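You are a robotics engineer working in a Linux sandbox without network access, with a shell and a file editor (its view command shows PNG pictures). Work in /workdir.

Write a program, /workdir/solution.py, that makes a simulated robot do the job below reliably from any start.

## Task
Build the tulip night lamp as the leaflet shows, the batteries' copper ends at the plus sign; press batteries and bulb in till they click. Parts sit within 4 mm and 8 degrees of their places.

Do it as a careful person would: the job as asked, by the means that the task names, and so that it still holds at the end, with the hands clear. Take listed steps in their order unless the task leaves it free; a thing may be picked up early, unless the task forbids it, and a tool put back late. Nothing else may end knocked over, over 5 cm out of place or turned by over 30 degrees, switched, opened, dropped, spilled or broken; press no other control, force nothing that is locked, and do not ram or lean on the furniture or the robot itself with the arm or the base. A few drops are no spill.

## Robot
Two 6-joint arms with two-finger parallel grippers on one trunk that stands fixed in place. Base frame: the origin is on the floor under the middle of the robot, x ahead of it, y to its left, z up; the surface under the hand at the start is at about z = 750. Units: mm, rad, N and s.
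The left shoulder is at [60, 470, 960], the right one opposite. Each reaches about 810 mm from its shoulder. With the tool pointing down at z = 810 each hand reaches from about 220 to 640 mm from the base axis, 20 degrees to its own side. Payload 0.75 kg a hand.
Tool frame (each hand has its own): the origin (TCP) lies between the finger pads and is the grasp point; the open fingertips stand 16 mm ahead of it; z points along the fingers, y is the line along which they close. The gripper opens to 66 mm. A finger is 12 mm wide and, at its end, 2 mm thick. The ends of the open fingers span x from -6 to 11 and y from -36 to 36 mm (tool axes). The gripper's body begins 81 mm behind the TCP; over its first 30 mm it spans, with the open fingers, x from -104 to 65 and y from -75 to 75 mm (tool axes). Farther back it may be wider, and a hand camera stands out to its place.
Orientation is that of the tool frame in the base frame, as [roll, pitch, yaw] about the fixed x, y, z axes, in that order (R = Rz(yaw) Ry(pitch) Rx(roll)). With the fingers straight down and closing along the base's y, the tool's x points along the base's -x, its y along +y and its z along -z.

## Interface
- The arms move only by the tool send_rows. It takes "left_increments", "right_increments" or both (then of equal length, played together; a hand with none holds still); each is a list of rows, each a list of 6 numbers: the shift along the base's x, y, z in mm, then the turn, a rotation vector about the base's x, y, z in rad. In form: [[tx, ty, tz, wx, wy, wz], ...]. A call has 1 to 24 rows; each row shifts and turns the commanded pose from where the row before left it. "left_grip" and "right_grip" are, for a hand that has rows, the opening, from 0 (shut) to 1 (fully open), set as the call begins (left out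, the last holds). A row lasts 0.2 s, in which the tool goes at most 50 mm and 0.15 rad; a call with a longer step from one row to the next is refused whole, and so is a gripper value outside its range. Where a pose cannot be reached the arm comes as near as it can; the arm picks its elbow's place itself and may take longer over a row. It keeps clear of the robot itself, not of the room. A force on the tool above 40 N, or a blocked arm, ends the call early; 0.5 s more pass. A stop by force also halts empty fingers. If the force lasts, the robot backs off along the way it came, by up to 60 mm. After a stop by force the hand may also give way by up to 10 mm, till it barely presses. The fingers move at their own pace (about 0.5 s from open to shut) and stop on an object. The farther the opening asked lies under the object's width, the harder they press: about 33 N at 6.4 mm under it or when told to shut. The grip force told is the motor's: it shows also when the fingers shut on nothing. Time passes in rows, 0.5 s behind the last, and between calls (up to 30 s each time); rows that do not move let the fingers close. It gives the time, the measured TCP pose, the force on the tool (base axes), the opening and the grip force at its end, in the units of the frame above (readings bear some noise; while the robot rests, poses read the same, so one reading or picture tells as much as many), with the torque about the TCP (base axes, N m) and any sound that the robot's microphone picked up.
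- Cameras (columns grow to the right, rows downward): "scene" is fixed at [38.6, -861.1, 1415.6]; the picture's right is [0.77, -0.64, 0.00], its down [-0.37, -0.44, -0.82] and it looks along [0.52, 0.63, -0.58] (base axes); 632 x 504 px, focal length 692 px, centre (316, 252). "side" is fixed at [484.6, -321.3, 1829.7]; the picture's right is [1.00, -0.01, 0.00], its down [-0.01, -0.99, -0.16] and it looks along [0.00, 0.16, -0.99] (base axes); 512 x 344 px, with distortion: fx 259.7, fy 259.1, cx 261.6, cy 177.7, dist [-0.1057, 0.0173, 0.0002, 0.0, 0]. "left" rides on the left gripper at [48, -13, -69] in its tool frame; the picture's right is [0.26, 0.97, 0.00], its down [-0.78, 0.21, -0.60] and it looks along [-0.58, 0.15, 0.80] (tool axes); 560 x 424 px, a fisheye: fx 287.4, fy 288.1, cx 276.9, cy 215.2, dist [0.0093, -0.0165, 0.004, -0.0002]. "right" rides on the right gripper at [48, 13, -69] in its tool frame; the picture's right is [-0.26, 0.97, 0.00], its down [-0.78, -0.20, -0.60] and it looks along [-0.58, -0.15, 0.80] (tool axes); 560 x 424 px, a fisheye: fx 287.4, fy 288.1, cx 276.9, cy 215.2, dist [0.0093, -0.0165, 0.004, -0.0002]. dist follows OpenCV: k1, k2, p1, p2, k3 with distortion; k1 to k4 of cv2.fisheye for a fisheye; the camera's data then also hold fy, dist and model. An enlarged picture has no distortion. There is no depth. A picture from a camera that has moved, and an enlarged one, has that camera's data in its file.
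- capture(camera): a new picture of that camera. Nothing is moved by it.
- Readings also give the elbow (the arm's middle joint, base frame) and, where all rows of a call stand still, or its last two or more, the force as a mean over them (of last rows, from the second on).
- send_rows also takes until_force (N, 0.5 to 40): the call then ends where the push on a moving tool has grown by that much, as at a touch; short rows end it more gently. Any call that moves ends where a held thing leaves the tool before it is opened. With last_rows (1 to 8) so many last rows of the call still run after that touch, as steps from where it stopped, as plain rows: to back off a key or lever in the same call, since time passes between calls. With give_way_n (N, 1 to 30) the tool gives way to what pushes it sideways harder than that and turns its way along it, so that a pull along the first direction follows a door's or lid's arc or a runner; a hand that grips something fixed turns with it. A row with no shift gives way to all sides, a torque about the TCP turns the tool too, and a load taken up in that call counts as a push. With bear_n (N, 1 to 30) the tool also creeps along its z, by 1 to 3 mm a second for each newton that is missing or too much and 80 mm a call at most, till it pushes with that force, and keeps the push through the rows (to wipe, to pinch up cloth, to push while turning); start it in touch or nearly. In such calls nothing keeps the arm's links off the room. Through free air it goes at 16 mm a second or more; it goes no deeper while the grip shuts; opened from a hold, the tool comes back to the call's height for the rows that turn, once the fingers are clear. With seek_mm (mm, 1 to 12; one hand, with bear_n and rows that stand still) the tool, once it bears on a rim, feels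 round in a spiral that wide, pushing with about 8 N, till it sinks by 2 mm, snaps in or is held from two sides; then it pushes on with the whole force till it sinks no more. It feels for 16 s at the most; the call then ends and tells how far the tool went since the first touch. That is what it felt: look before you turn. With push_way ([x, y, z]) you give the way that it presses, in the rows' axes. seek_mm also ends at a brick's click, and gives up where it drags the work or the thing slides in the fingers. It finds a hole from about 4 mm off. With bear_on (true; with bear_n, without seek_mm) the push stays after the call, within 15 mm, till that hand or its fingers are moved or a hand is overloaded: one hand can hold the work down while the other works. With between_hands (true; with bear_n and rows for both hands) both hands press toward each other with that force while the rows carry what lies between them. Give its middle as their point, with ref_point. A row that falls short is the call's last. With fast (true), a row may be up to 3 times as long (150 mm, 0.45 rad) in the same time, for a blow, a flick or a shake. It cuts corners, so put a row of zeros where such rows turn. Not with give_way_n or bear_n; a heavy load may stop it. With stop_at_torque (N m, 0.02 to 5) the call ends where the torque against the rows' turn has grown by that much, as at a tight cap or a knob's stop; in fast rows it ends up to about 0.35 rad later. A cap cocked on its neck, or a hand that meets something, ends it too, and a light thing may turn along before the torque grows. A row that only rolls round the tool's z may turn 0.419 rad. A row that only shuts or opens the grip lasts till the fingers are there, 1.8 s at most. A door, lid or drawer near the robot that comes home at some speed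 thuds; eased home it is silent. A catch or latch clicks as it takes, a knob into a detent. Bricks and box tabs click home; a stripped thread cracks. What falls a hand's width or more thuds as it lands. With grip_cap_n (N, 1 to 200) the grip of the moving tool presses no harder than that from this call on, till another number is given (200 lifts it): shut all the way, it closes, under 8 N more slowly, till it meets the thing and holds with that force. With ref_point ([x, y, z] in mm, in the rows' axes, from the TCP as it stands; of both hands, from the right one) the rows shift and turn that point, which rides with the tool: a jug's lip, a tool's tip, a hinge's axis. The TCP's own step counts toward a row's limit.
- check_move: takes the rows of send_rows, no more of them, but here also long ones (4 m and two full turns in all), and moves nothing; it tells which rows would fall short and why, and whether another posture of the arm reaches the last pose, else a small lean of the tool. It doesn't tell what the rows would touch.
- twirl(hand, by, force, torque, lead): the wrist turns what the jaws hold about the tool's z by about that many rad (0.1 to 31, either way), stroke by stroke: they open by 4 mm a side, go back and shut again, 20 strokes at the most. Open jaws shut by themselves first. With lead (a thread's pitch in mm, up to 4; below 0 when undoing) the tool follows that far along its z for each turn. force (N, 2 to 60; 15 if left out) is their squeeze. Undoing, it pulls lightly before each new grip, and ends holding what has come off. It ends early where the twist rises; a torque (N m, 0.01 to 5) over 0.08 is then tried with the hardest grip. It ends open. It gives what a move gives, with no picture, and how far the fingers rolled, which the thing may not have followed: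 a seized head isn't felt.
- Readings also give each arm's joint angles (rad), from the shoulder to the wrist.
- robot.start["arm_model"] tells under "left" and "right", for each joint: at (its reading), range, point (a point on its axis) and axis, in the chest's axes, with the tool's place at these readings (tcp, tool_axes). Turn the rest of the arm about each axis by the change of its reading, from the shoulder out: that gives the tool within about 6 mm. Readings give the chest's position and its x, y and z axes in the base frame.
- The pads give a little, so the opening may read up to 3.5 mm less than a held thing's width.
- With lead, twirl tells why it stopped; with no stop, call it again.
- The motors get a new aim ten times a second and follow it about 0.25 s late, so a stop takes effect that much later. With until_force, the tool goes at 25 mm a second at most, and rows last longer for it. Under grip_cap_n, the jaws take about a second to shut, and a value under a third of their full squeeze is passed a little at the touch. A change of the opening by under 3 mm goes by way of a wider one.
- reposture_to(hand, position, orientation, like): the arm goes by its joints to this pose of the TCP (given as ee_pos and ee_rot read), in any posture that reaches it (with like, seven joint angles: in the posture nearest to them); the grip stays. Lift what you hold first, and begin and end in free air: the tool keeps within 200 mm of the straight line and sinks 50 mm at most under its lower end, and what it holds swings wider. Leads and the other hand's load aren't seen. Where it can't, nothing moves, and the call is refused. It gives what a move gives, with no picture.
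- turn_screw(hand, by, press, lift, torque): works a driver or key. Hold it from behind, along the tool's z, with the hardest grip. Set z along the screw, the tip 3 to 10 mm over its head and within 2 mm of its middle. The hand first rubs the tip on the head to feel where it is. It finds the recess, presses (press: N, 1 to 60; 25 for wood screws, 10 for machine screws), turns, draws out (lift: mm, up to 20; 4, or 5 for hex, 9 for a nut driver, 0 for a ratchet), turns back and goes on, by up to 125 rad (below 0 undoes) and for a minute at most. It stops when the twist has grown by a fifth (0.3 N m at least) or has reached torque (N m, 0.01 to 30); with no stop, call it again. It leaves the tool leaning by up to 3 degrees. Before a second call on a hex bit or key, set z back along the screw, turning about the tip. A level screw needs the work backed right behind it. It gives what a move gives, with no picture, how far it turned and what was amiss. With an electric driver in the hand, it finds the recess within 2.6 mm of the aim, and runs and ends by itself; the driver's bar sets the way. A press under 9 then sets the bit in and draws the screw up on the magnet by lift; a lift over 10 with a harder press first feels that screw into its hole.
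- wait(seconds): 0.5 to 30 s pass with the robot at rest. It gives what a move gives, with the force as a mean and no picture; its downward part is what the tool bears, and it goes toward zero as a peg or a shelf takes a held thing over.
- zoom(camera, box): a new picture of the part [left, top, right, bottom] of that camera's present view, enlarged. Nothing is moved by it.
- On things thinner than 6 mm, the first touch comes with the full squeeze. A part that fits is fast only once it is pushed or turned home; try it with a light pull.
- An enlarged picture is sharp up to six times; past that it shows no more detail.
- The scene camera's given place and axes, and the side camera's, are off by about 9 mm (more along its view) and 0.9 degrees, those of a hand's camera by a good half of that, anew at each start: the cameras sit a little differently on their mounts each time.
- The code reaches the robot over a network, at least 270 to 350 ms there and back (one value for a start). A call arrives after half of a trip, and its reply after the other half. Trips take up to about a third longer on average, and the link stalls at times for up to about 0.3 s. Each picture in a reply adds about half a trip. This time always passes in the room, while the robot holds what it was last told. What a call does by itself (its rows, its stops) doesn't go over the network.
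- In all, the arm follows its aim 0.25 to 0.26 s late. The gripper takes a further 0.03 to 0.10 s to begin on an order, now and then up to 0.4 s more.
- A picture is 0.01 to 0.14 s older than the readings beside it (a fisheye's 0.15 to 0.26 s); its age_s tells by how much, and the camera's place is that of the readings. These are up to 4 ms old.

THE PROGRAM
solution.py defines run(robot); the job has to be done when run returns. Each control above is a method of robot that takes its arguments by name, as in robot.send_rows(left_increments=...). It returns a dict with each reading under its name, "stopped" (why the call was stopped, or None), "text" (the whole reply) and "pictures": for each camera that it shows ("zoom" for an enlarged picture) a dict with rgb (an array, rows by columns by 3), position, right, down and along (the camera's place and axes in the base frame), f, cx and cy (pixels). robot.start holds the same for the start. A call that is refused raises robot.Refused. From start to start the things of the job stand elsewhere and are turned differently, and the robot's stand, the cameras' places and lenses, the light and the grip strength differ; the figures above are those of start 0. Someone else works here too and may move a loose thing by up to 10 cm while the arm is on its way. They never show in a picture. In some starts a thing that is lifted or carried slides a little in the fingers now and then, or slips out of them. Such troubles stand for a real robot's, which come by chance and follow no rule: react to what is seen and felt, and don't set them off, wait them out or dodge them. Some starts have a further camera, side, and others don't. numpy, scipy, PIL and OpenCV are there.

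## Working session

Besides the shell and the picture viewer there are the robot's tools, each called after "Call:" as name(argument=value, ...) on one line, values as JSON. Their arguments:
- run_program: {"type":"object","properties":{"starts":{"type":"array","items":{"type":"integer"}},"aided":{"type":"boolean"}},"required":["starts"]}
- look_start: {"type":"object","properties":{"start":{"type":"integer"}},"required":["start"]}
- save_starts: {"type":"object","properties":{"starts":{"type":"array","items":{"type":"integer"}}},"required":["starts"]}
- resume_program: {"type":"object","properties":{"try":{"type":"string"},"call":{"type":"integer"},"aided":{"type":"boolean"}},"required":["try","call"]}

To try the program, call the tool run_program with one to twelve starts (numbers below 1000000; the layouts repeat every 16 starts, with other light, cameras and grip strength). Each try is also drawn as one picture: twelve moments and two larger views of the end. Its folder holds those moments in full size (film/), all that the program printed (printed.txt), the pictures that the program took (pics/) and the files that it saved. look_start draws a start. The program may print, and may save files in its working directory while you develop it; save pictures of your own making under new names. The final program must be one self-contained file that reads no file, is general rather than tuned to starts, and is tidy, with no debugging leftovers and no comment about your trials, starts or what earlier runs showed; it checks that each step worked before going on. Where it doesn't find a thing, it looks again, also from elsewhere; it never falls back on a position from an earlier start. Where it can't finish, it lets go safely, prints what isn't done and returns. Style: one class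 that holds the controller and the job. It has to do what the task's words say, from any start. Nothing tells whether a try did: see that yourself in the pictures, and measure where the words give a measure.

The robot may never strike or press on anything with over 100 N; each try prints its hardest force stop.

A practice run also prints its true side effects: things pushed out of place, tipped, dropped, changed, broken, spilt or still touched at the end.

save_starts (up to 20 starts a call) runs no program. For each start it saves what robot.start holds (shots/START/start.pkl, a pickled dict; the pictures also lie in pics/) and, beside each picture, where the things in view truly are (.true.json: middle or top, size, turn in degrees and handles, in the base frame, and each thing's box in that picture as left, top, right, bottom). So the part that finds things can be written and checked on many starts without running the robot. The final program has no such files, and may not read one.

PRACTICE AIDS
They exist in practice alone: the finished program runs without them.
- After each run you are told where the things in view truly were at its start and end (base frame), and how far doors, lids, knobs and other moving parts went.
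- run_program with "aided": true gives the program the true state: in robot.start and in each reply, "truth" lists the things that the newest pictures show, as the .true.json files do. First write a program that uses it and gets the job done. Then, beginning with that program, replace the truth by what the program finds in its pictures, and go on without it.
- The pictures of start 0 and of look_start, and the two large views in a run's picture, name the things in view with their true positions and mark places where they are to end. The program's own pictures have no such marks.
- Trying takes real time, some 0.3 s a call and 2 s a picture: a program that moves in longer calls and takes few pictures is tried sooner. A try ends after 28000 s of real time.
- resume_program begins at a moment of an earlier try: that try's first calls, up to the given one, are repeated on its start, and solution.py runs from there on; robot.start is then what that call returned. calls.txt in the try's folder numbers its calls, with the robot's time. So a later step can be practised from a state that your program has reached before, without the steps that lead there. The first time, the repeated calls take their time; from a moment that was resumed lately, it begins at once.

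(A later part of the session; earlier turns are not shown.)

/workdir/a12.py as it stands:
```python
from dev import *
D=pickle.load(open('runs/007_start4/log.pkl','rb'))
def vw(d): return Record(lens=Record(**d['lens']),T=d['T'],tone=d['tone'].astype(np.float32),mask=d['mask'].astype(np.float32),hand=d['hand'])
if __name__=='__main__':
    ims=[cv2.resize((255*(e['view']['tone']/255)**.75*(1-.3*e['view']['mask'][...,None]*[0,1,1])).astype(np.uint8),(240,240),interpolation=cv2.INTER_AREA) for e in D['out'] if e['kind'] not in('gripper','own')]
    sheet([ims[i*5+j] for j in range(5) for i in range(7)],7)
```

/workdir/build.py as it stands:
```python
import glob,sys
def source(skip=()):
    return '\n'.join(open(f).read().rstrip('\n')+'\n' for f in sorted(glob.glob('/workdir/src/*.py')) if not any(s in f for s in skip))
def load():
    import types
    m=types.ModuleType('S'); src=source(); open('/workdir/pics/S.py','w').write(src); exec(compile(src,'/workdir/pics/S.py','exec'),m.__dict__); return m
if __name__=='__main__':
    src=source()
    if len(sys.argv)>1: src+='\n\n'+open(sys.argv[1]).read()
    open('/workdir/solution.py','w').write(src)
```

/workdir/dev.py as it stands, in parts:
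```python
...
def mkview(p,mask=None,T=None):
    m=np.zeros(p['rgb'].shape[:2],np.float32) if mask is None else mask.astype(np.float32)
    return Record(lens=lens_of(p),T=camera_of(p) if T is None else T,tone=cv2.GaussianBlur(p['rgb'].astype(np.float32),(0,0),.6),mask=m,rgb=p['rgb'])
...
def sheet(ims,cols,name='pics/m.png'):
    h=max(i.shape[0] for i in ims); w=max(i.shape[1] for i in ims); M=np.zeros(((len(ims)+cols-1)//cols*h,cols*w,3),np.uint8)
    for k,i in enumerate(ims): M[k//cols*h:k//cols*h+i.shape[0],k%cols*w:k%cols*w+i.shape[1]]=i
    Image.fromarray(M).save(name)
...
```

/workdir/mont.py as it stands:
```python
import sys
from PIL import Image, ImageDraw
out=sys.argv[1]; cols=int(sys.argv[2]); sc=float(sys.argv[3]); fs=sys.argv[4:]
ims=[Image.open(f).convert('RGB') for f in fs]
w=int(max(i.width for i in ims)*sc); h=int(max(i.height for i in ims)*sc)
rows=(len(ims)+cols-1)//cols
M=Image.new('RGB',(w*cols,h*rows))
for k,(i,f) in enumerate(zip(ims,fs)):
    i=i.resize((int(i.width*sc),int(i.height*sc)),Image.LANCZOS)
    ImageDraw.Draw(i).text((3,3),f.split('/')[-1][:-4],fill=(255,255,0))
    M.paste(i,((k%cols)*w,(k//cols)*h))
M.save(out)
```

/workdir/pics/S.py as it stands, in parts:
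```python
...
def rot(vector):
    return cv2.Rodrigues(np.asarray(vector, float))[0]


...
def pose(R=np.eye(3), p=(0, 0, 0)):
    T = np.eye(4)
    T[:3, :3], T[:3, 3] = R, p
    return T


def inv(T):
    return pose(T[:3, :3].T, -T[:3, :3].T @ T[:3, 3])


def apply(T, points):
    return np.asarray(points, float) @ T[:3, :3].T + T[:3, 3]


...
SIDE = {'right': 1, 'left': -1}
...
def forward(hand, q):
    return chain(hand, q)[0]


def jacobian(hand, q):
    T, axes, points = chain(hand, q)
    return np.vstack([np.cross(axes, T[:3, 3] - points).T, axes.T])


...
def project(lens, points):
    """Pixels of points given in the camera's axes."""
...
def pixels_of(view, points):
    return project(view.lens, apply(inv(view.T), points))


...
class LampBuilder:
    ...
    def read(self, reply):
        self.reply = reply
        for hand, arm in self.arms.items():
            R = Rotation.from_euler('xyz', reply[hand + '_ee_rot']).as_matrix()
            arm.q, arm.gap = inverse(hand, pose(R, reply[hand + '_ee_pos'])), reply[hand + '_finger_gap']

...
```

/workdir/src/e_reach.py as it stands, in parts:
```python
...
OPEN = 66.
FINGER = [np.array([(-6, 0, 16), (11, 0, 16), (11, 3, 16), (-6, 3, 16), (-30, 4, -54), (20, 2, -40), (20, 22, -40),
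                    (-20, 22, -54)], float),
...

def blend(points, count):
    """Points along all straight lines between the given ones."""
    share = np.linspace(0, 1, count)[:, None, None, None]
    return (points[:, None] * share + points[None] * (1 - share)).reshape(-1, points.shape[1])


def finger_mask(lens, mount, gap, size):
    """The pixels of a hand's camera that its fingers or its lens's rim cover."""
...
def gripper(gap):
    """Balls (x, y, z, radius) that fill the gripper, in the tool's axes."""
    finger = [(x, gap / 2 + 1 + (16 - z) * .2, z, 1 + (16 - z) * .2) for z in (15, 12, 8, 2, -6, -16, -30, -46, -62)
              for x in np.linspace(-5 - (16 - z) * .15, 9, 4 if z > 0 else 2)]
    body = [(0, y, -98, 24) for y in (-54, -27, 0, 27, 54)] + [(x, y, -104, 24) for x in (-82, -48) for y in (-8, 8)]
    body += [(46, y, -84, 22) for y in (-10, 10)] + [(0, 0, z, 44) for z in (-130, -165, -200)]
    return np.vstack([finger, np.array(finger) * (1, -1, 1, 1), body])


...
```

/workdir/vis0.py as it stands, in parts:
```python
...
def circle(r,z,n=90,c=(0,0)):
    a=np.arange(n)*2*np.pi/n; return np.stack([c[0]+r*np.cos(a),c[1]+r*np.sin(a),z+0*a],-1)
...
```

View /workdir/pics/m.png

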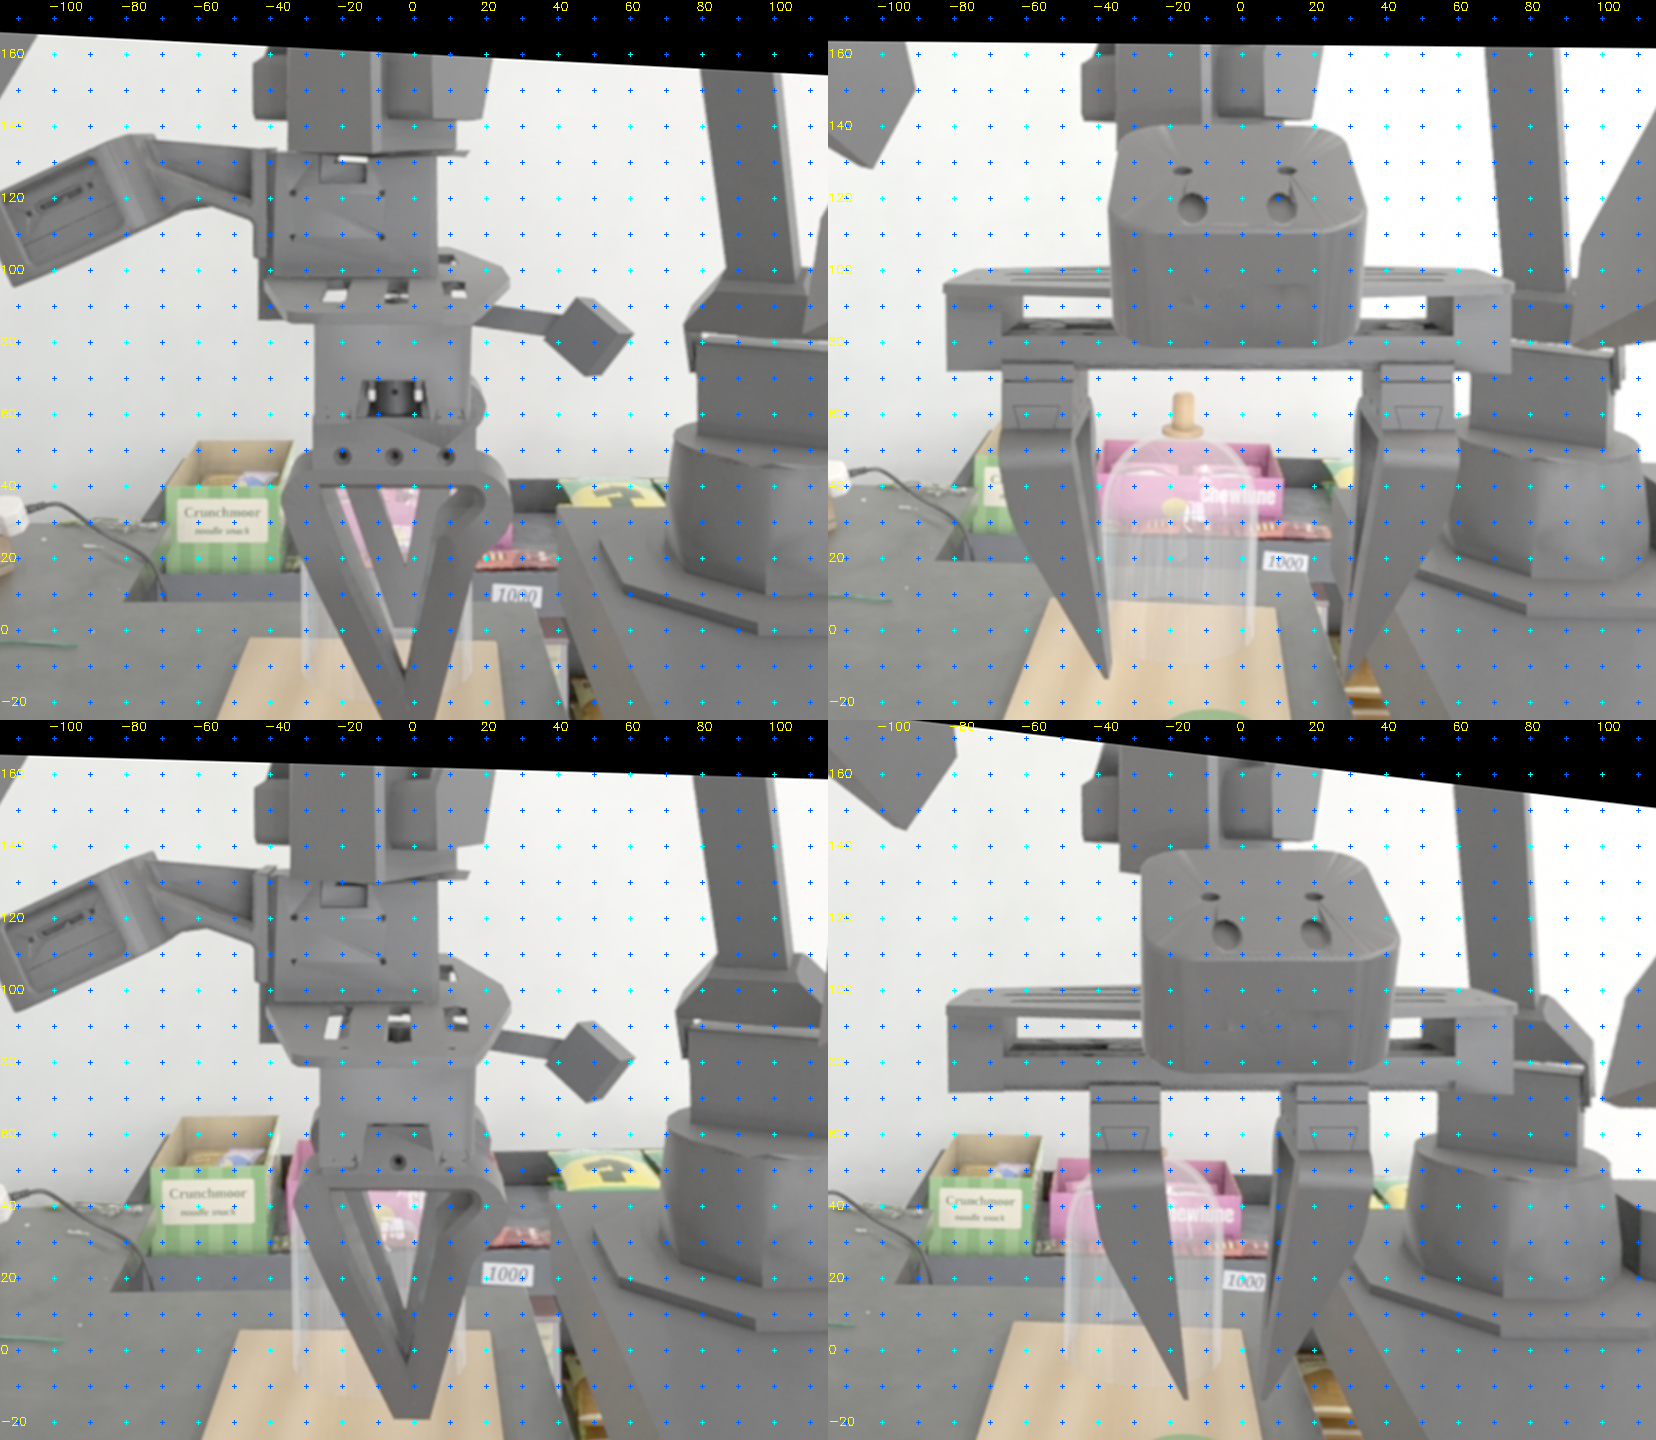

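```bash
cd /workdir && python3 - <<'EOF'
s=open('src/e_reach.py').read()
a=s.index('FINGER = '); b=s.index("def blend")
s=s[:a]+'''FINGER = [np.array([(x, y, z) for z, across, through in sections for x in across for y in through], float)
          for sections in ([(16, (-5, 10), (0, 2.5)), (-32, (-21, 20), (5.5, 24)), (-54, (-26, 22), (8, 25))],
                           [(-34, (0, 22), (5.5, 24)), (-42, (0, 28), (6, 25)), (-50, (0, 28), (7, 25)),
                            (-66, (-24, 21), (8, 25))])]


'''+s[b:]
a=s.index("    finger = [(x, gap"); b=s.index("    return np.vstack([finger")
s=s[:a]+'''    finger = []
    for back in (1, 4, 8, 13, 20, 30, 42, 58, 76):
        inner, outer = .117 * back, min(2.2 + .47 * back, 26)
        r = (outer - inner) / 2
        row = np.linspace(max(-5.5 - .29 * back, -25) + r, min(10.5 + .22 * back, 26) - r, 5 if back < 10 else 3)
        finger += [(x, gap / 2 + inner + r, 16 - back, r) for x in row]
    body = [(x, y, -92, 14) for x in (-10, 10) for y in range(-63, 64, 21)]
    body += [(x, y, z, 19) for x, z in ((-50, -116), (-72, -119), (-89, -109), (50, -82)) for y in (-10, 10)]
    body += [(-10, 0, -120, 32), (-6, 0, -160, 38), (0, 0, -200, 42)]
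'''+s[b:]
open('src/e_reach.py','w').write(s)
EOF
cat > a19.py <<'EOF'
from a12 import *
ims=[]
for e in D['out']:
    if e['kind']=='own':
        v=vw(e['view']); m=finger_mask(v.lens,e['mount'],e['gap'],v.tone.shape[:2]); im=(255*(v.tone/255)**.6).astype(np.uint8)
        cv2.drawContours(im,cv2.findContours(m.astype(np.uint8),cv2.RETR_LIST,cv2.CHAIN_APPROX_NONE)[0],-1,(255,0,0),1)
        for p in ([0,0,0],[0,0,16],[0,0,-16],[0,0,50],[0,0,100]): cv2.circle(im,tuple(int(c) for c in project(v.lens,apply(inv(e['mount']),p))),2,(0,255,255),-1)
        ims.append(im)
sheet(ims,3)
EOF
python3 a19.py
```

```text
(no output)
```

View /workdir/pics/m.png

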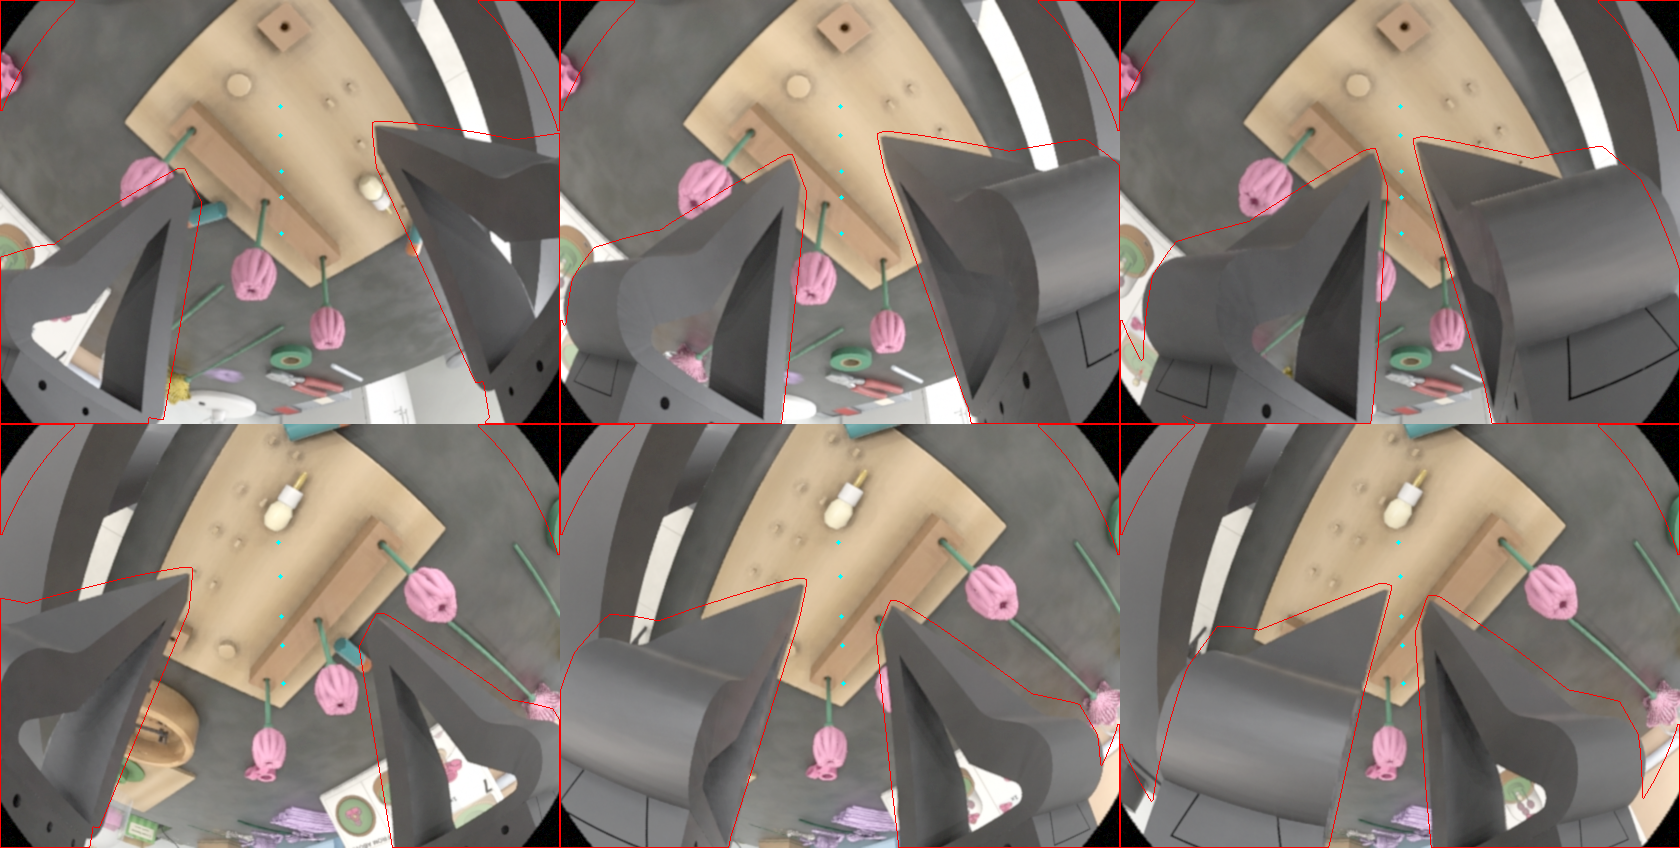

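```bash
cd /workdir && cat x2.py | head -50; cat > a20.py <<'EOF'
from dev import *
L=pickle.load(open('runs/008_start4/log.pkl','rb')); print(len(L),[e['tag'] for e in L[104:]]); print(L[-1]['r'].keys())
A=[];B=[]
for e in L[:104]:
    r=e['r']; q=np.delete(r['right_joint angles'],2); J=jacobian('right',q); tau=J.T@np.r_[r['right_force'],np.array(r['right_wrist_torque'])*1000]/1000
    A.append(e['aim']-q); B.append(tau)
A=np.array(A);B=np.array(B)
for j in range(6):
    p=np.polyfit(A[:,j],B[:,j],1); print(j,p,'corr %.2f'%np.corrcoef(A[:,j],B[:,j])[0,1],A[:,j].std().round(4),np.percentile(B[:,j],[5,95]))
for s in range(16):
    st=pickle.load(open(f'shots/{s}/start.pkl','rb')); T={}
    for f in glob.glob(f'shots/{s}/pics/*.true.json'):
        for t in json.load(open(f))['things']: T[t['name']]=t
    l=[t for n,t in T.items() if 'leaflet' in n]; 
    d=[np.linalg.norm(forward(h,np.delete(st[h+'_joint angles'],2)*([1]*6 if h=='right' else [-1,1,1,-1,1,-1]))[:3,3]-st[h+'_ee_pos']).round(1) for h in SIDE]
    print(s,d,st['chest position'],[(t['centre'],t['size'],t['yaw'],t['tilt']) for t in l],T['tulip board']['centre'][:2],T['tulip board']['yaw'])
EOF
python3 a20.py
```

```text
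def run(robot):
    b=LampBuilder(robot); h='right'; arm=b.arms[h]
    q0=inverse(h,pose(rot(Z*.7)@DOWN,[400,-150,860])); b.follow(h,sweep(h,[arm.q,q0],40))
    def series(tag,first,row,n):
        b.send(h,[np.array(first)/3]*3+[np.zeros(6)]*2); Q=[];P=[]
        for k in range(n+1):
            Q.append(np.delete(b.reply['right_joint angles'],2)*1000); P.append(b.reply['right_ee_pos'])
            if k<n: b.send(h,[row])
        print(tag)
        for name,d in zip('012345',np.diff(Q,axis=0).T):
            if abs(d).sum()>5: print(' q'+name,np.round(d).astype(int).tolist())
        for name,d in zip('xyz',np.diff(P,axis=0).T): print(' '+name,np.round(d,1).tolist())
    series('rz1',[0,0,0,0,0,.04],[0,0,0,0,0,.001],14)
    series('rz3+down',[0,0,-6,0,0,.02],[0,0,-1,0,0,.003],7)
    series('side',[15,-15,0,0,0,0],[.7,-.7,0,0,0,0],9)
    series('up',[0,0,30,0,0,0],[0,0,1,0,0,0],9)
    series('out',[20,20,0,0,0,0],[.7,.7,0,0,0,0],9)
116 ['far', 'press', 'press', 'press', 'press', 'press', 'press', 'press', 'press', 'press', 'press', 'press']
dict_keys(['stopped', 'clock', 'right_ee_pos', 'right_ee_rot', 'right_force', 'right_mean force', 'right_wrist_torque', 'right_finger_gap', 'right_grip_force', 'right_joint angles', 'right_elbow', "right joints allow a turn about the tool's z of"])
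0 [-29.68   0.11] corr -0.40 0.0037 [-0.53  0.36]
1 [-1.33  0.32] corr -0.04 0.0186 [-0.79  1.4 ]
2 [-84.48  -1.41] corr -0.63 0.012 [-2.31  2.38]
3 [-6.7  -0.08] corr -0.21 0.0035 [-0.19  0.17]
4 [33.09 -0.01] corr 0.26 0.0091 [-1.99  1.84]
5 [-0.75  0.01] corr -0.11 0.0042 [-0.05  0.04]
0 [0.5, 0.6] [-0.1, 0.0, 959.8] [] [434.0, 30.0] -85.0
1 [0.4, 0.3] [0.1, -0.1, 960.0] [([710.0, 15.0, 926.0], [280.0, 243.0, 352.0], -90.0, 0)] [335.0, 140.0] -90.0
2 [0.5, 0.3] [-0.1, 0.1, 959.9] [([727.0, -105.0, 926.0], [280.0, 243.0, 352.0], -97.0, 0)] [423.0, 40.0] -87.0
3 [0.4, 0.5] [0.0, -0.1, 959.9] [] [317.0, 46.0] -94.0
4 [0.6, 0.2] [-0.0, -0.0, 960.0] [([741.0, -47.0, 926.0], [280.0, 243.0, 352.0], -89.0, 0)] [318.0, 95.0] -87.0
5 [0.3, 0.4] [0.0, 0.1, 959.9] [([721.0, -102.0, 926.0], [280.0, 243.0, 352.0], -89.0, 0)] [311.0, 70.0] -83.0
6 [0.6, 0.6] [-0.1, -0.1, 959.9] [] [403.0, 19.0] -86.0
7 [0.7, 0.3] [-0.1, 0.0, 960.1] [([722.0, -42.0, 926.0], [280.0, 243.0, 352.0], -89.0, 0)] [297.0, 41.0] -91.0
8 [0.6, 0.5] [0.2, 0.3, 960.0] [([750.0, -97.0, 926.0], [280.0, 243.0, 352.0], -88.0, 0)] [435.0, 40.0] -90.0
9 [0.6, 0.5] [-0.0, -0.1, 960.0] [([698.0, -47.0, 926.0], [280.0, 243.0, 352.0], -92.0, 0)] [326.0, 96.0] -91.0
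10 [0.3, 0.2] [0.1, 0.1, 960.1] [] [435.0, -10.0] -90.0
11 [0.2, 0.6] [0.0, -0.0, 960.1] [([686.0, -160.0, 926.0], [280.0, 243.0, 352.0], -87.0, 0)] [337.0, -28.0] -88.0
12 [0.3, 0.1] [-0.1, 0.3, 960.2] [([725.0, -144.0, 926.0], [280.0, 243.0, 352.0], -88.0, 0)] [319.0, 1.0] -80.0
13 [0.6, 0.5] [0.0, 0.1, 960.0] [] [303.0, 160.0] -87.0
14 [0.8, 0.3] [0.0, -0.1, 960.2] [([748.0, 60.0, 926.0], [280.0, 243.0, 352.0], -91.0, 0)] [362.0, 194.0] -98.0
15 [0.3, 0.2] [0.0, -0.1, 959.9] [([727.0, -39.0, 926.0], [280.0, 243.0, 352.0], -89.0, 0)] [385.0, 90.0] -90.0
```

```bash
cd /workdir && cat > a21.py <<'EOF'
from dev import *
L=pickle.load(open('runs/008_start4/log.pkl','rb'))
for e in L[104:]:
    r=e['r']; q=np.delete(r['right_joint angles'],2); J=jacobian('right',q); F=r.get('right_mean force',r['right_force'])
    print(e['tag'],e.get('n'),(e['aim']-q)*1e3,np.array(F),np.array(r['right_wrist_torque']),'tau',-J.T@np.r_[F,np.array(r['right_wrist_torque'])*1000]/1000,r['right_ee_pos'],r['stopped'])
print(J[:3]); print(r)
EOF
python3 a21.py; tail -16 runs/008_start4/calls.txt | cut -c1-220; grep -n "press" runs/008_start4/*.py | head
```

```text
far 11 [ -0.45 -14.55 -10.62 -19.    -8.24  15.55] [ 6.2  3.7 -2. ] [-0.13  0.12  0.  ] tau [-0.1   0.22  2.3  -0.01  1.29 -0.  ] [421.7, -271.2, 791.8] None
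press 8 [  3.55  24.41 -15.55 -19.    -5.27  19.55] [0.91 0.79 2.45] [-0.09  0.18  0.  ] tau [-0.11  1.03  0.81 -0.05  0.03 -0.  ] [426.6, -270.0, 783.8] None
press 3 [  3.55  24.29 -15.05 -19.    -7.65  19.55] [-0.17  0.02  2.45] [-0.11  0.11  0.03] tau [-0.07  0.85  0.32  0.03 -0.18  0.03] [426.4, -270.3, 780.8] None
press 3 [  3.55  24.22 -16.65 -19.    -5.98  21.55] [0.77 0.39 2.53] [-0.12  0.16  0.02] tau [-0.01  1.01  0.7   0.03 -0.02  0.02] [426.4, -270.4, 777.6] None
press 3 [  3.55  24.2  -16.35 -19.    -6.26  21.55] [-0.53 -0.16  2.1 ] [-0.13  0.15  0.  ] tau [-0.05  0.58  0.03  0.01 -0.3  -0.  ] [426.4, -270.6, 774.3] None
press 3 [  3.55  24.24 -17.15 -19.    -4.5   21.55] [-0.51  0.44  2.1 ] [-0.12  0.13  0.01] tau [-0.27  0.66  0.17 -0.05 -0.22  0.01] [426.4, -270.9, 771.1] None
press 3 [  3.55  24.32 -17.04 -19.    -4.68  21.55] [0.14 0.24 2.21] [-0.1   0.14  0.02] tau [-0.08  0.8   0.39  0.01 -0.12  0.02] [426.3, -270.7, 768.2] None
press 3 [  3.55  22.45 -17.04 -19.    -4.82  21.55] [-0.19 -0.37  3.12] [-0.1   0.19  0.04] tau [ 0.06  1.02  0.29  0.06 -0.28  0.04] [426.2, -270.9, 764.8] None
press 3 [  5.55  29.62 -17.13 -19.    -9.9   21.55] [-3.01 -1.98 11.76] [-0.18  0.26  0.04] tau [ 0.09  3.89  0.62  0.09 -1.02  0.04] [426.4, -270.9, 764.8] None
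press 3 [  5.55  36.85 -19.32 -19.   -15.94  21.55] [-6.07 -3.85 18.37] [-0.26  0.37 -0.04] tau [ 0.25  5.81  0.35  0.06 -1.87 -0.05] [426.5, -271.0, 764.8] None
press 3 [  5.55  46.12 -19.6  -19.   -22.92  21.55] [-9.19 -5.81 24.74] [-0.28  0.44  0.02] tau [ 0.29  7.69  0.09  0.13 -2.67  0.01] [426.6, -271.0, 764.8] None
press 3 [  5.55  53.43 -19.99 -21.   -27.85  21.55] [-12.4   -7.5   30.98] [-0.36  0.52  0.03] tau [ 0.25  9.49 -0.23  0.15 -3.48  0.02] [426.7, -271.0, 764.8] None
[[-199.04 -171.76 -368.12  -62.49 -177.62    0.  ]
 [ 367.06  -91.62 -196.35  121.57  -91.27    0.  ]
 [   0.   -417.54 -207.73    1.98   -1.09    0.  ]]
{'stopped': None, 'clock': 176.9, 'right_ee_pos': [426.7, -271.0, 764.8], 'right_ee_rot': [3.128, 0.007, -2.541], 'right_force': [-12.9, -7.2, 32.3], 'right_mean force': [-12.4, -7.5, 30.98], 'right_wrist_torque': [-0.36, 0.52, 0.03], 'right_finger_gap': 0.0, 'right_grip_force': 26.0, 'right_joint angles': [0.49, 0.56, 0.0, 1.822, 0.021, 0.754, -0.126], 'right_elbow': [242.6, -369.7, 1182.3], "right joints allow a turn about the tool's z of": [3.142, -2.793]}
115 175.0 s send_rows
116 176.9 s send_rows
117 178.8 s send_rows
118 181.5 s send_rows
119 182.8 s wait
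120 184.5 s send_rows
121 190.2 s send_rows
122 191.5 s wait
123 193.2 s send_rows
124 198.5 s send_rows
125 199.8 s wait
126 201.5 s send_rows
127 204.8 s send_rows
128 207.7 s send_rows
129 210.6 s send_rows
130 212.7 s send_rows
860:        go([inverse(h,shifted(T,Z*(z+(3 if k>1 else 23)*(1-i/n)))) for i in range(1,n+1)],'press',2)
```

```bash
cd /workdir && ls shots/1/pics | head -20 && python3 mont.py pics/m.png 4 0.8 $(for s in 1 3 6 11 13 14; do echo shots/$s/pics/*left.png shots/$s/pics/*right.png; done)
```

```text
000_left.json
000_left.png
000_left.true.json
000_right.json
000_right.png
000_right.true.json
000_scene.json
000_scene.png
000_scene.true.json
000_side.json
000_side.png
000_side.true.json
```

View /workdir/pics/m.png

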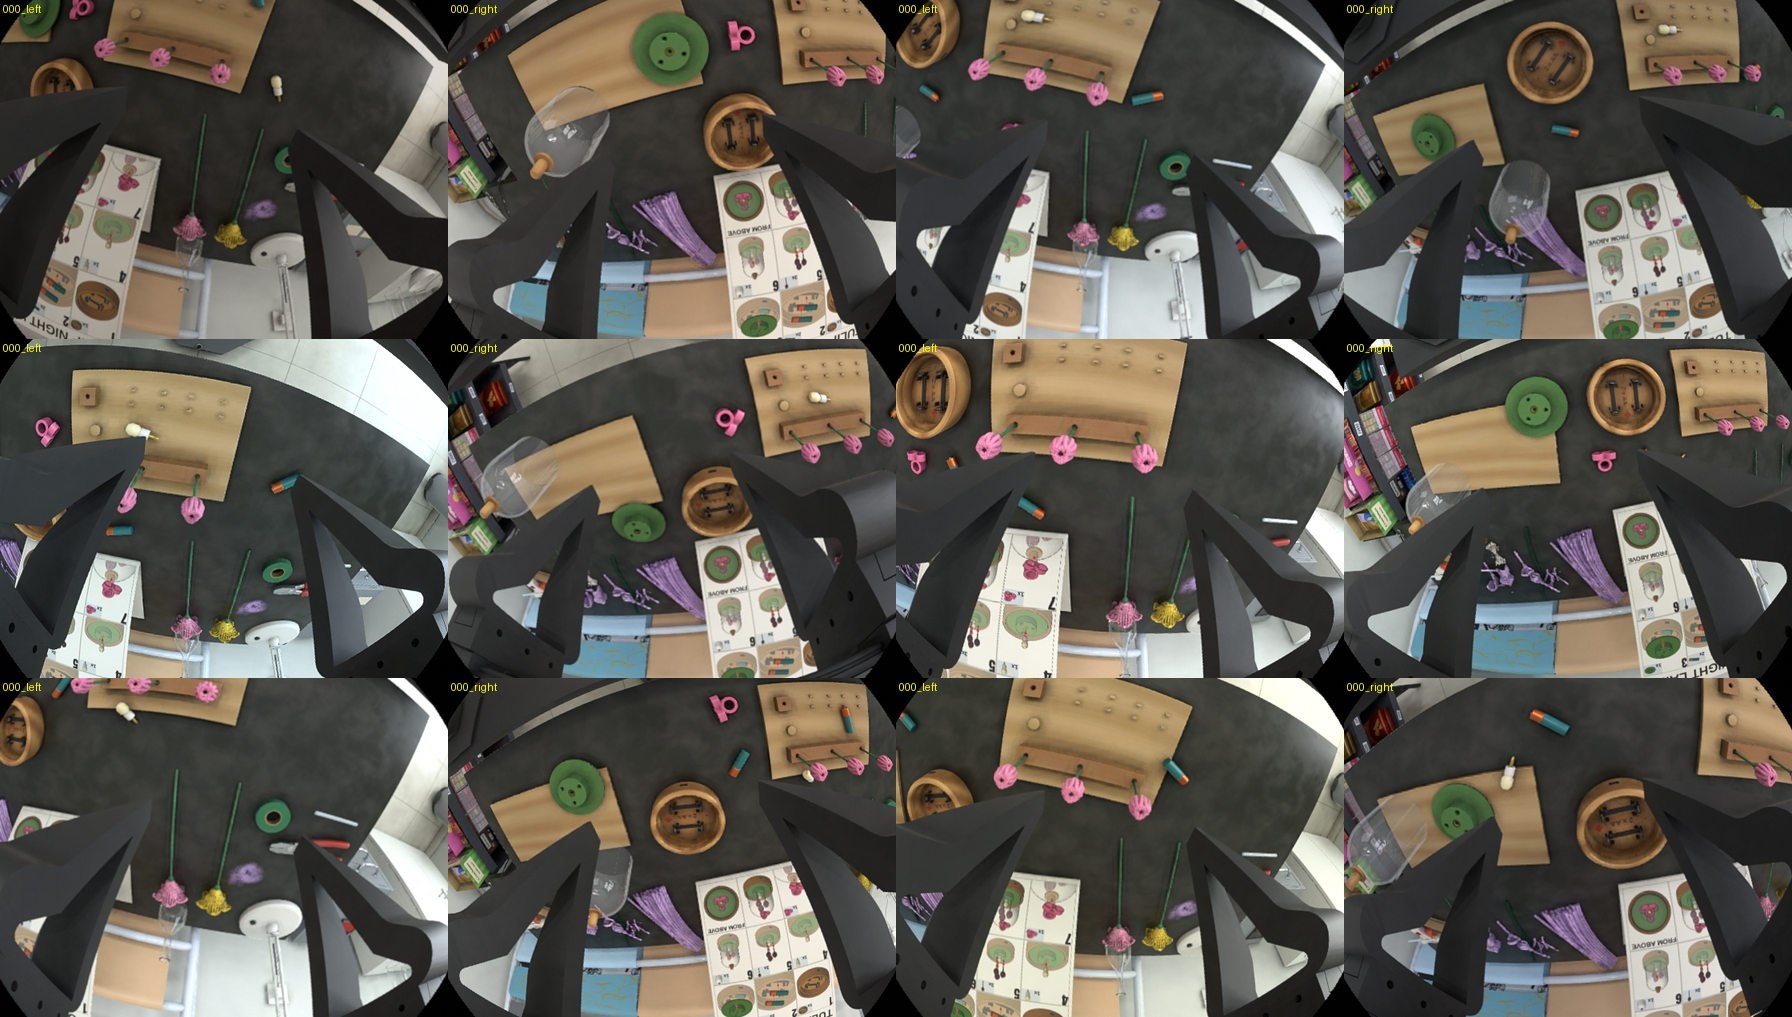

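```bash
cd /workdir && cat > a22.py <<'EOF'
from dev import *
for s in range(16):
    st=pickle.load(open(f'shots/{s}/start.pkl','rb')); o=''
    for h in SIDE:
        rgb=st['pictures'][h]['rgb'].astype(np.float32); b=cv2.GaussianBlur(rgb,(0,0),2).reshape(-1,3); k=(np.ptp(b,axis=1)<.2*b.max(1))&(b.max(1)>25)&(b.max(1)<110)
        m=np.median(b[k]/b[k].mean(1,keepdims=True),0); o+=f' {m} {np.median(b[k]):.0f} {np.percentile(b[:,1],97):.0f}'
    print(s,o)
st=pickle.load(open('shots/4/start.pkl','rb')); v=mkview(st['pictures']['scene']); im=cv2.resize(v.rgb,None,fx=1.5,fy=1.5)
T=pose(rot(Z*np.radians(1)),(741-121.5,-47,750))
for d,c in ((100,(255,0,0)),(130,(0,255,0)),(160,(0,0,255))):
    P=apply(T,[(0,-140,0),(0,140,0),(d,140,352),(d,-140,352),(0,-140,0),(243,-140,0)]); cv2.polylines(im,[np.int32(pixels_of(v,P)*1.5)],False,c,1)
Image.fromarray(im).save('pics/m.png')
EOF
python3 a22.py
```

```text
0  [0.99 1.01 1.  ] 49 212 [1.   1.02 0.98] 66 255
1  [1.03 1.   0.96] 51 212 [1.05 1.02 0.93] 40 168
2  [1.02 1.01 0.96] 52 216 [0.99 1.01 0.99] 63 255
3  [0.99 1.01 0.99] 47 198 [0.99 1.02 0.99] 53 228
4  [1.02 1.01 0.97] 50 205 [1.03 1.01 0.95] 51 222
5  [0.95 1.02 1.02] 47 203 [0.99 1.01 0.99] 50 217
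6  [1.01 1.01 0.98] 53 198 [0.96 1.03 1.  ] 56 254
7  [1.01 1.   0.99] 46 196 [0.99 1.01 1.  ] 48 217
8  [1.01 1.01 0.97] 46 186 [1.   1.   0.98] 52 238
9  [0.98 1.02 1.  ] 42 169 [0.98 1.03 0.99] 52 241
10  [1.01 1.01 0.98] 62 250 [1.01 1.   0.97] 58 238
11  [1.   1.02 0.99] 54 198 [1.01 1.02 0.97] 58 237
12  [1.   1.   0.99] 47 172 [1.   1.01 0.98] 50 209
13  [1.02 1.01 0.97] 51 222 [1.   1.02 0.97] 57 244
14  [1.01 1.   0.98] 48 196 [1.03 1.04 0.93] 54 236
15  [1.02 1.02 0.96] 50 197 [1.01 1.01 0.96] 54 230
```

View /workdir/pics/m.png

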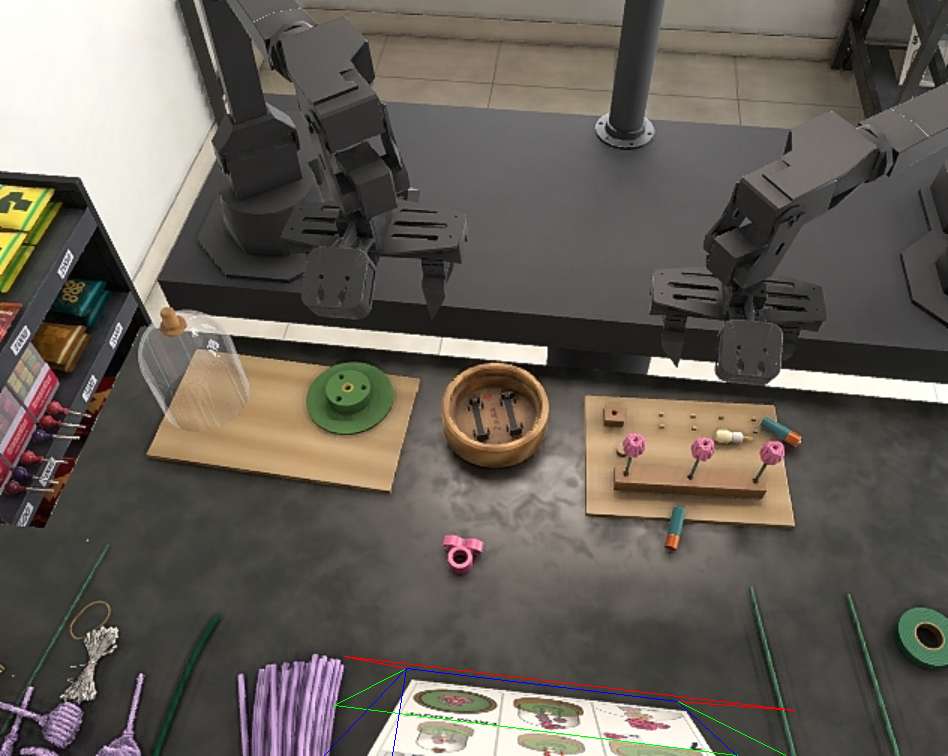

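```bash
cd /workdir && cat > a22.py <<'EOF'
from dev import *
ims=[]
for s in (1,2,5,7,8,9,11,12,14,15):
    st=pickle.load(open(f'shots/{s}/start.pkl','rb')); v=mkview(st['pictures']['scene']); im=v.rgb.copy()
    l=[t for f in glob.glob(f'shots/{s}/pics/*.true.json') for t in json.load(open(f))['things'] if 'leaflet' in t['name']][0]
    if v.T[0,3]>500: continue
    T=pose(rot(Z*np.radians(l['yaw']+90)),(*l['centre'][:2],750))@pose(p=X*-121.5)
    for d,c in ((170,(255,0,0)),(205,(0,255,0)),(240,(0,0,255))):
        P=apply(T,[(0,-140,0),(0,140,0),(d,140,352),(d,-140,352),(0,-140,0)]); cv2.polylines(im,[np.int32(pixels_of(v,P))],False,c,1)
    ims.append(im)
sheet(ims[:4],2)
EOF
python3 a22.py
```

```text
(no output)
```

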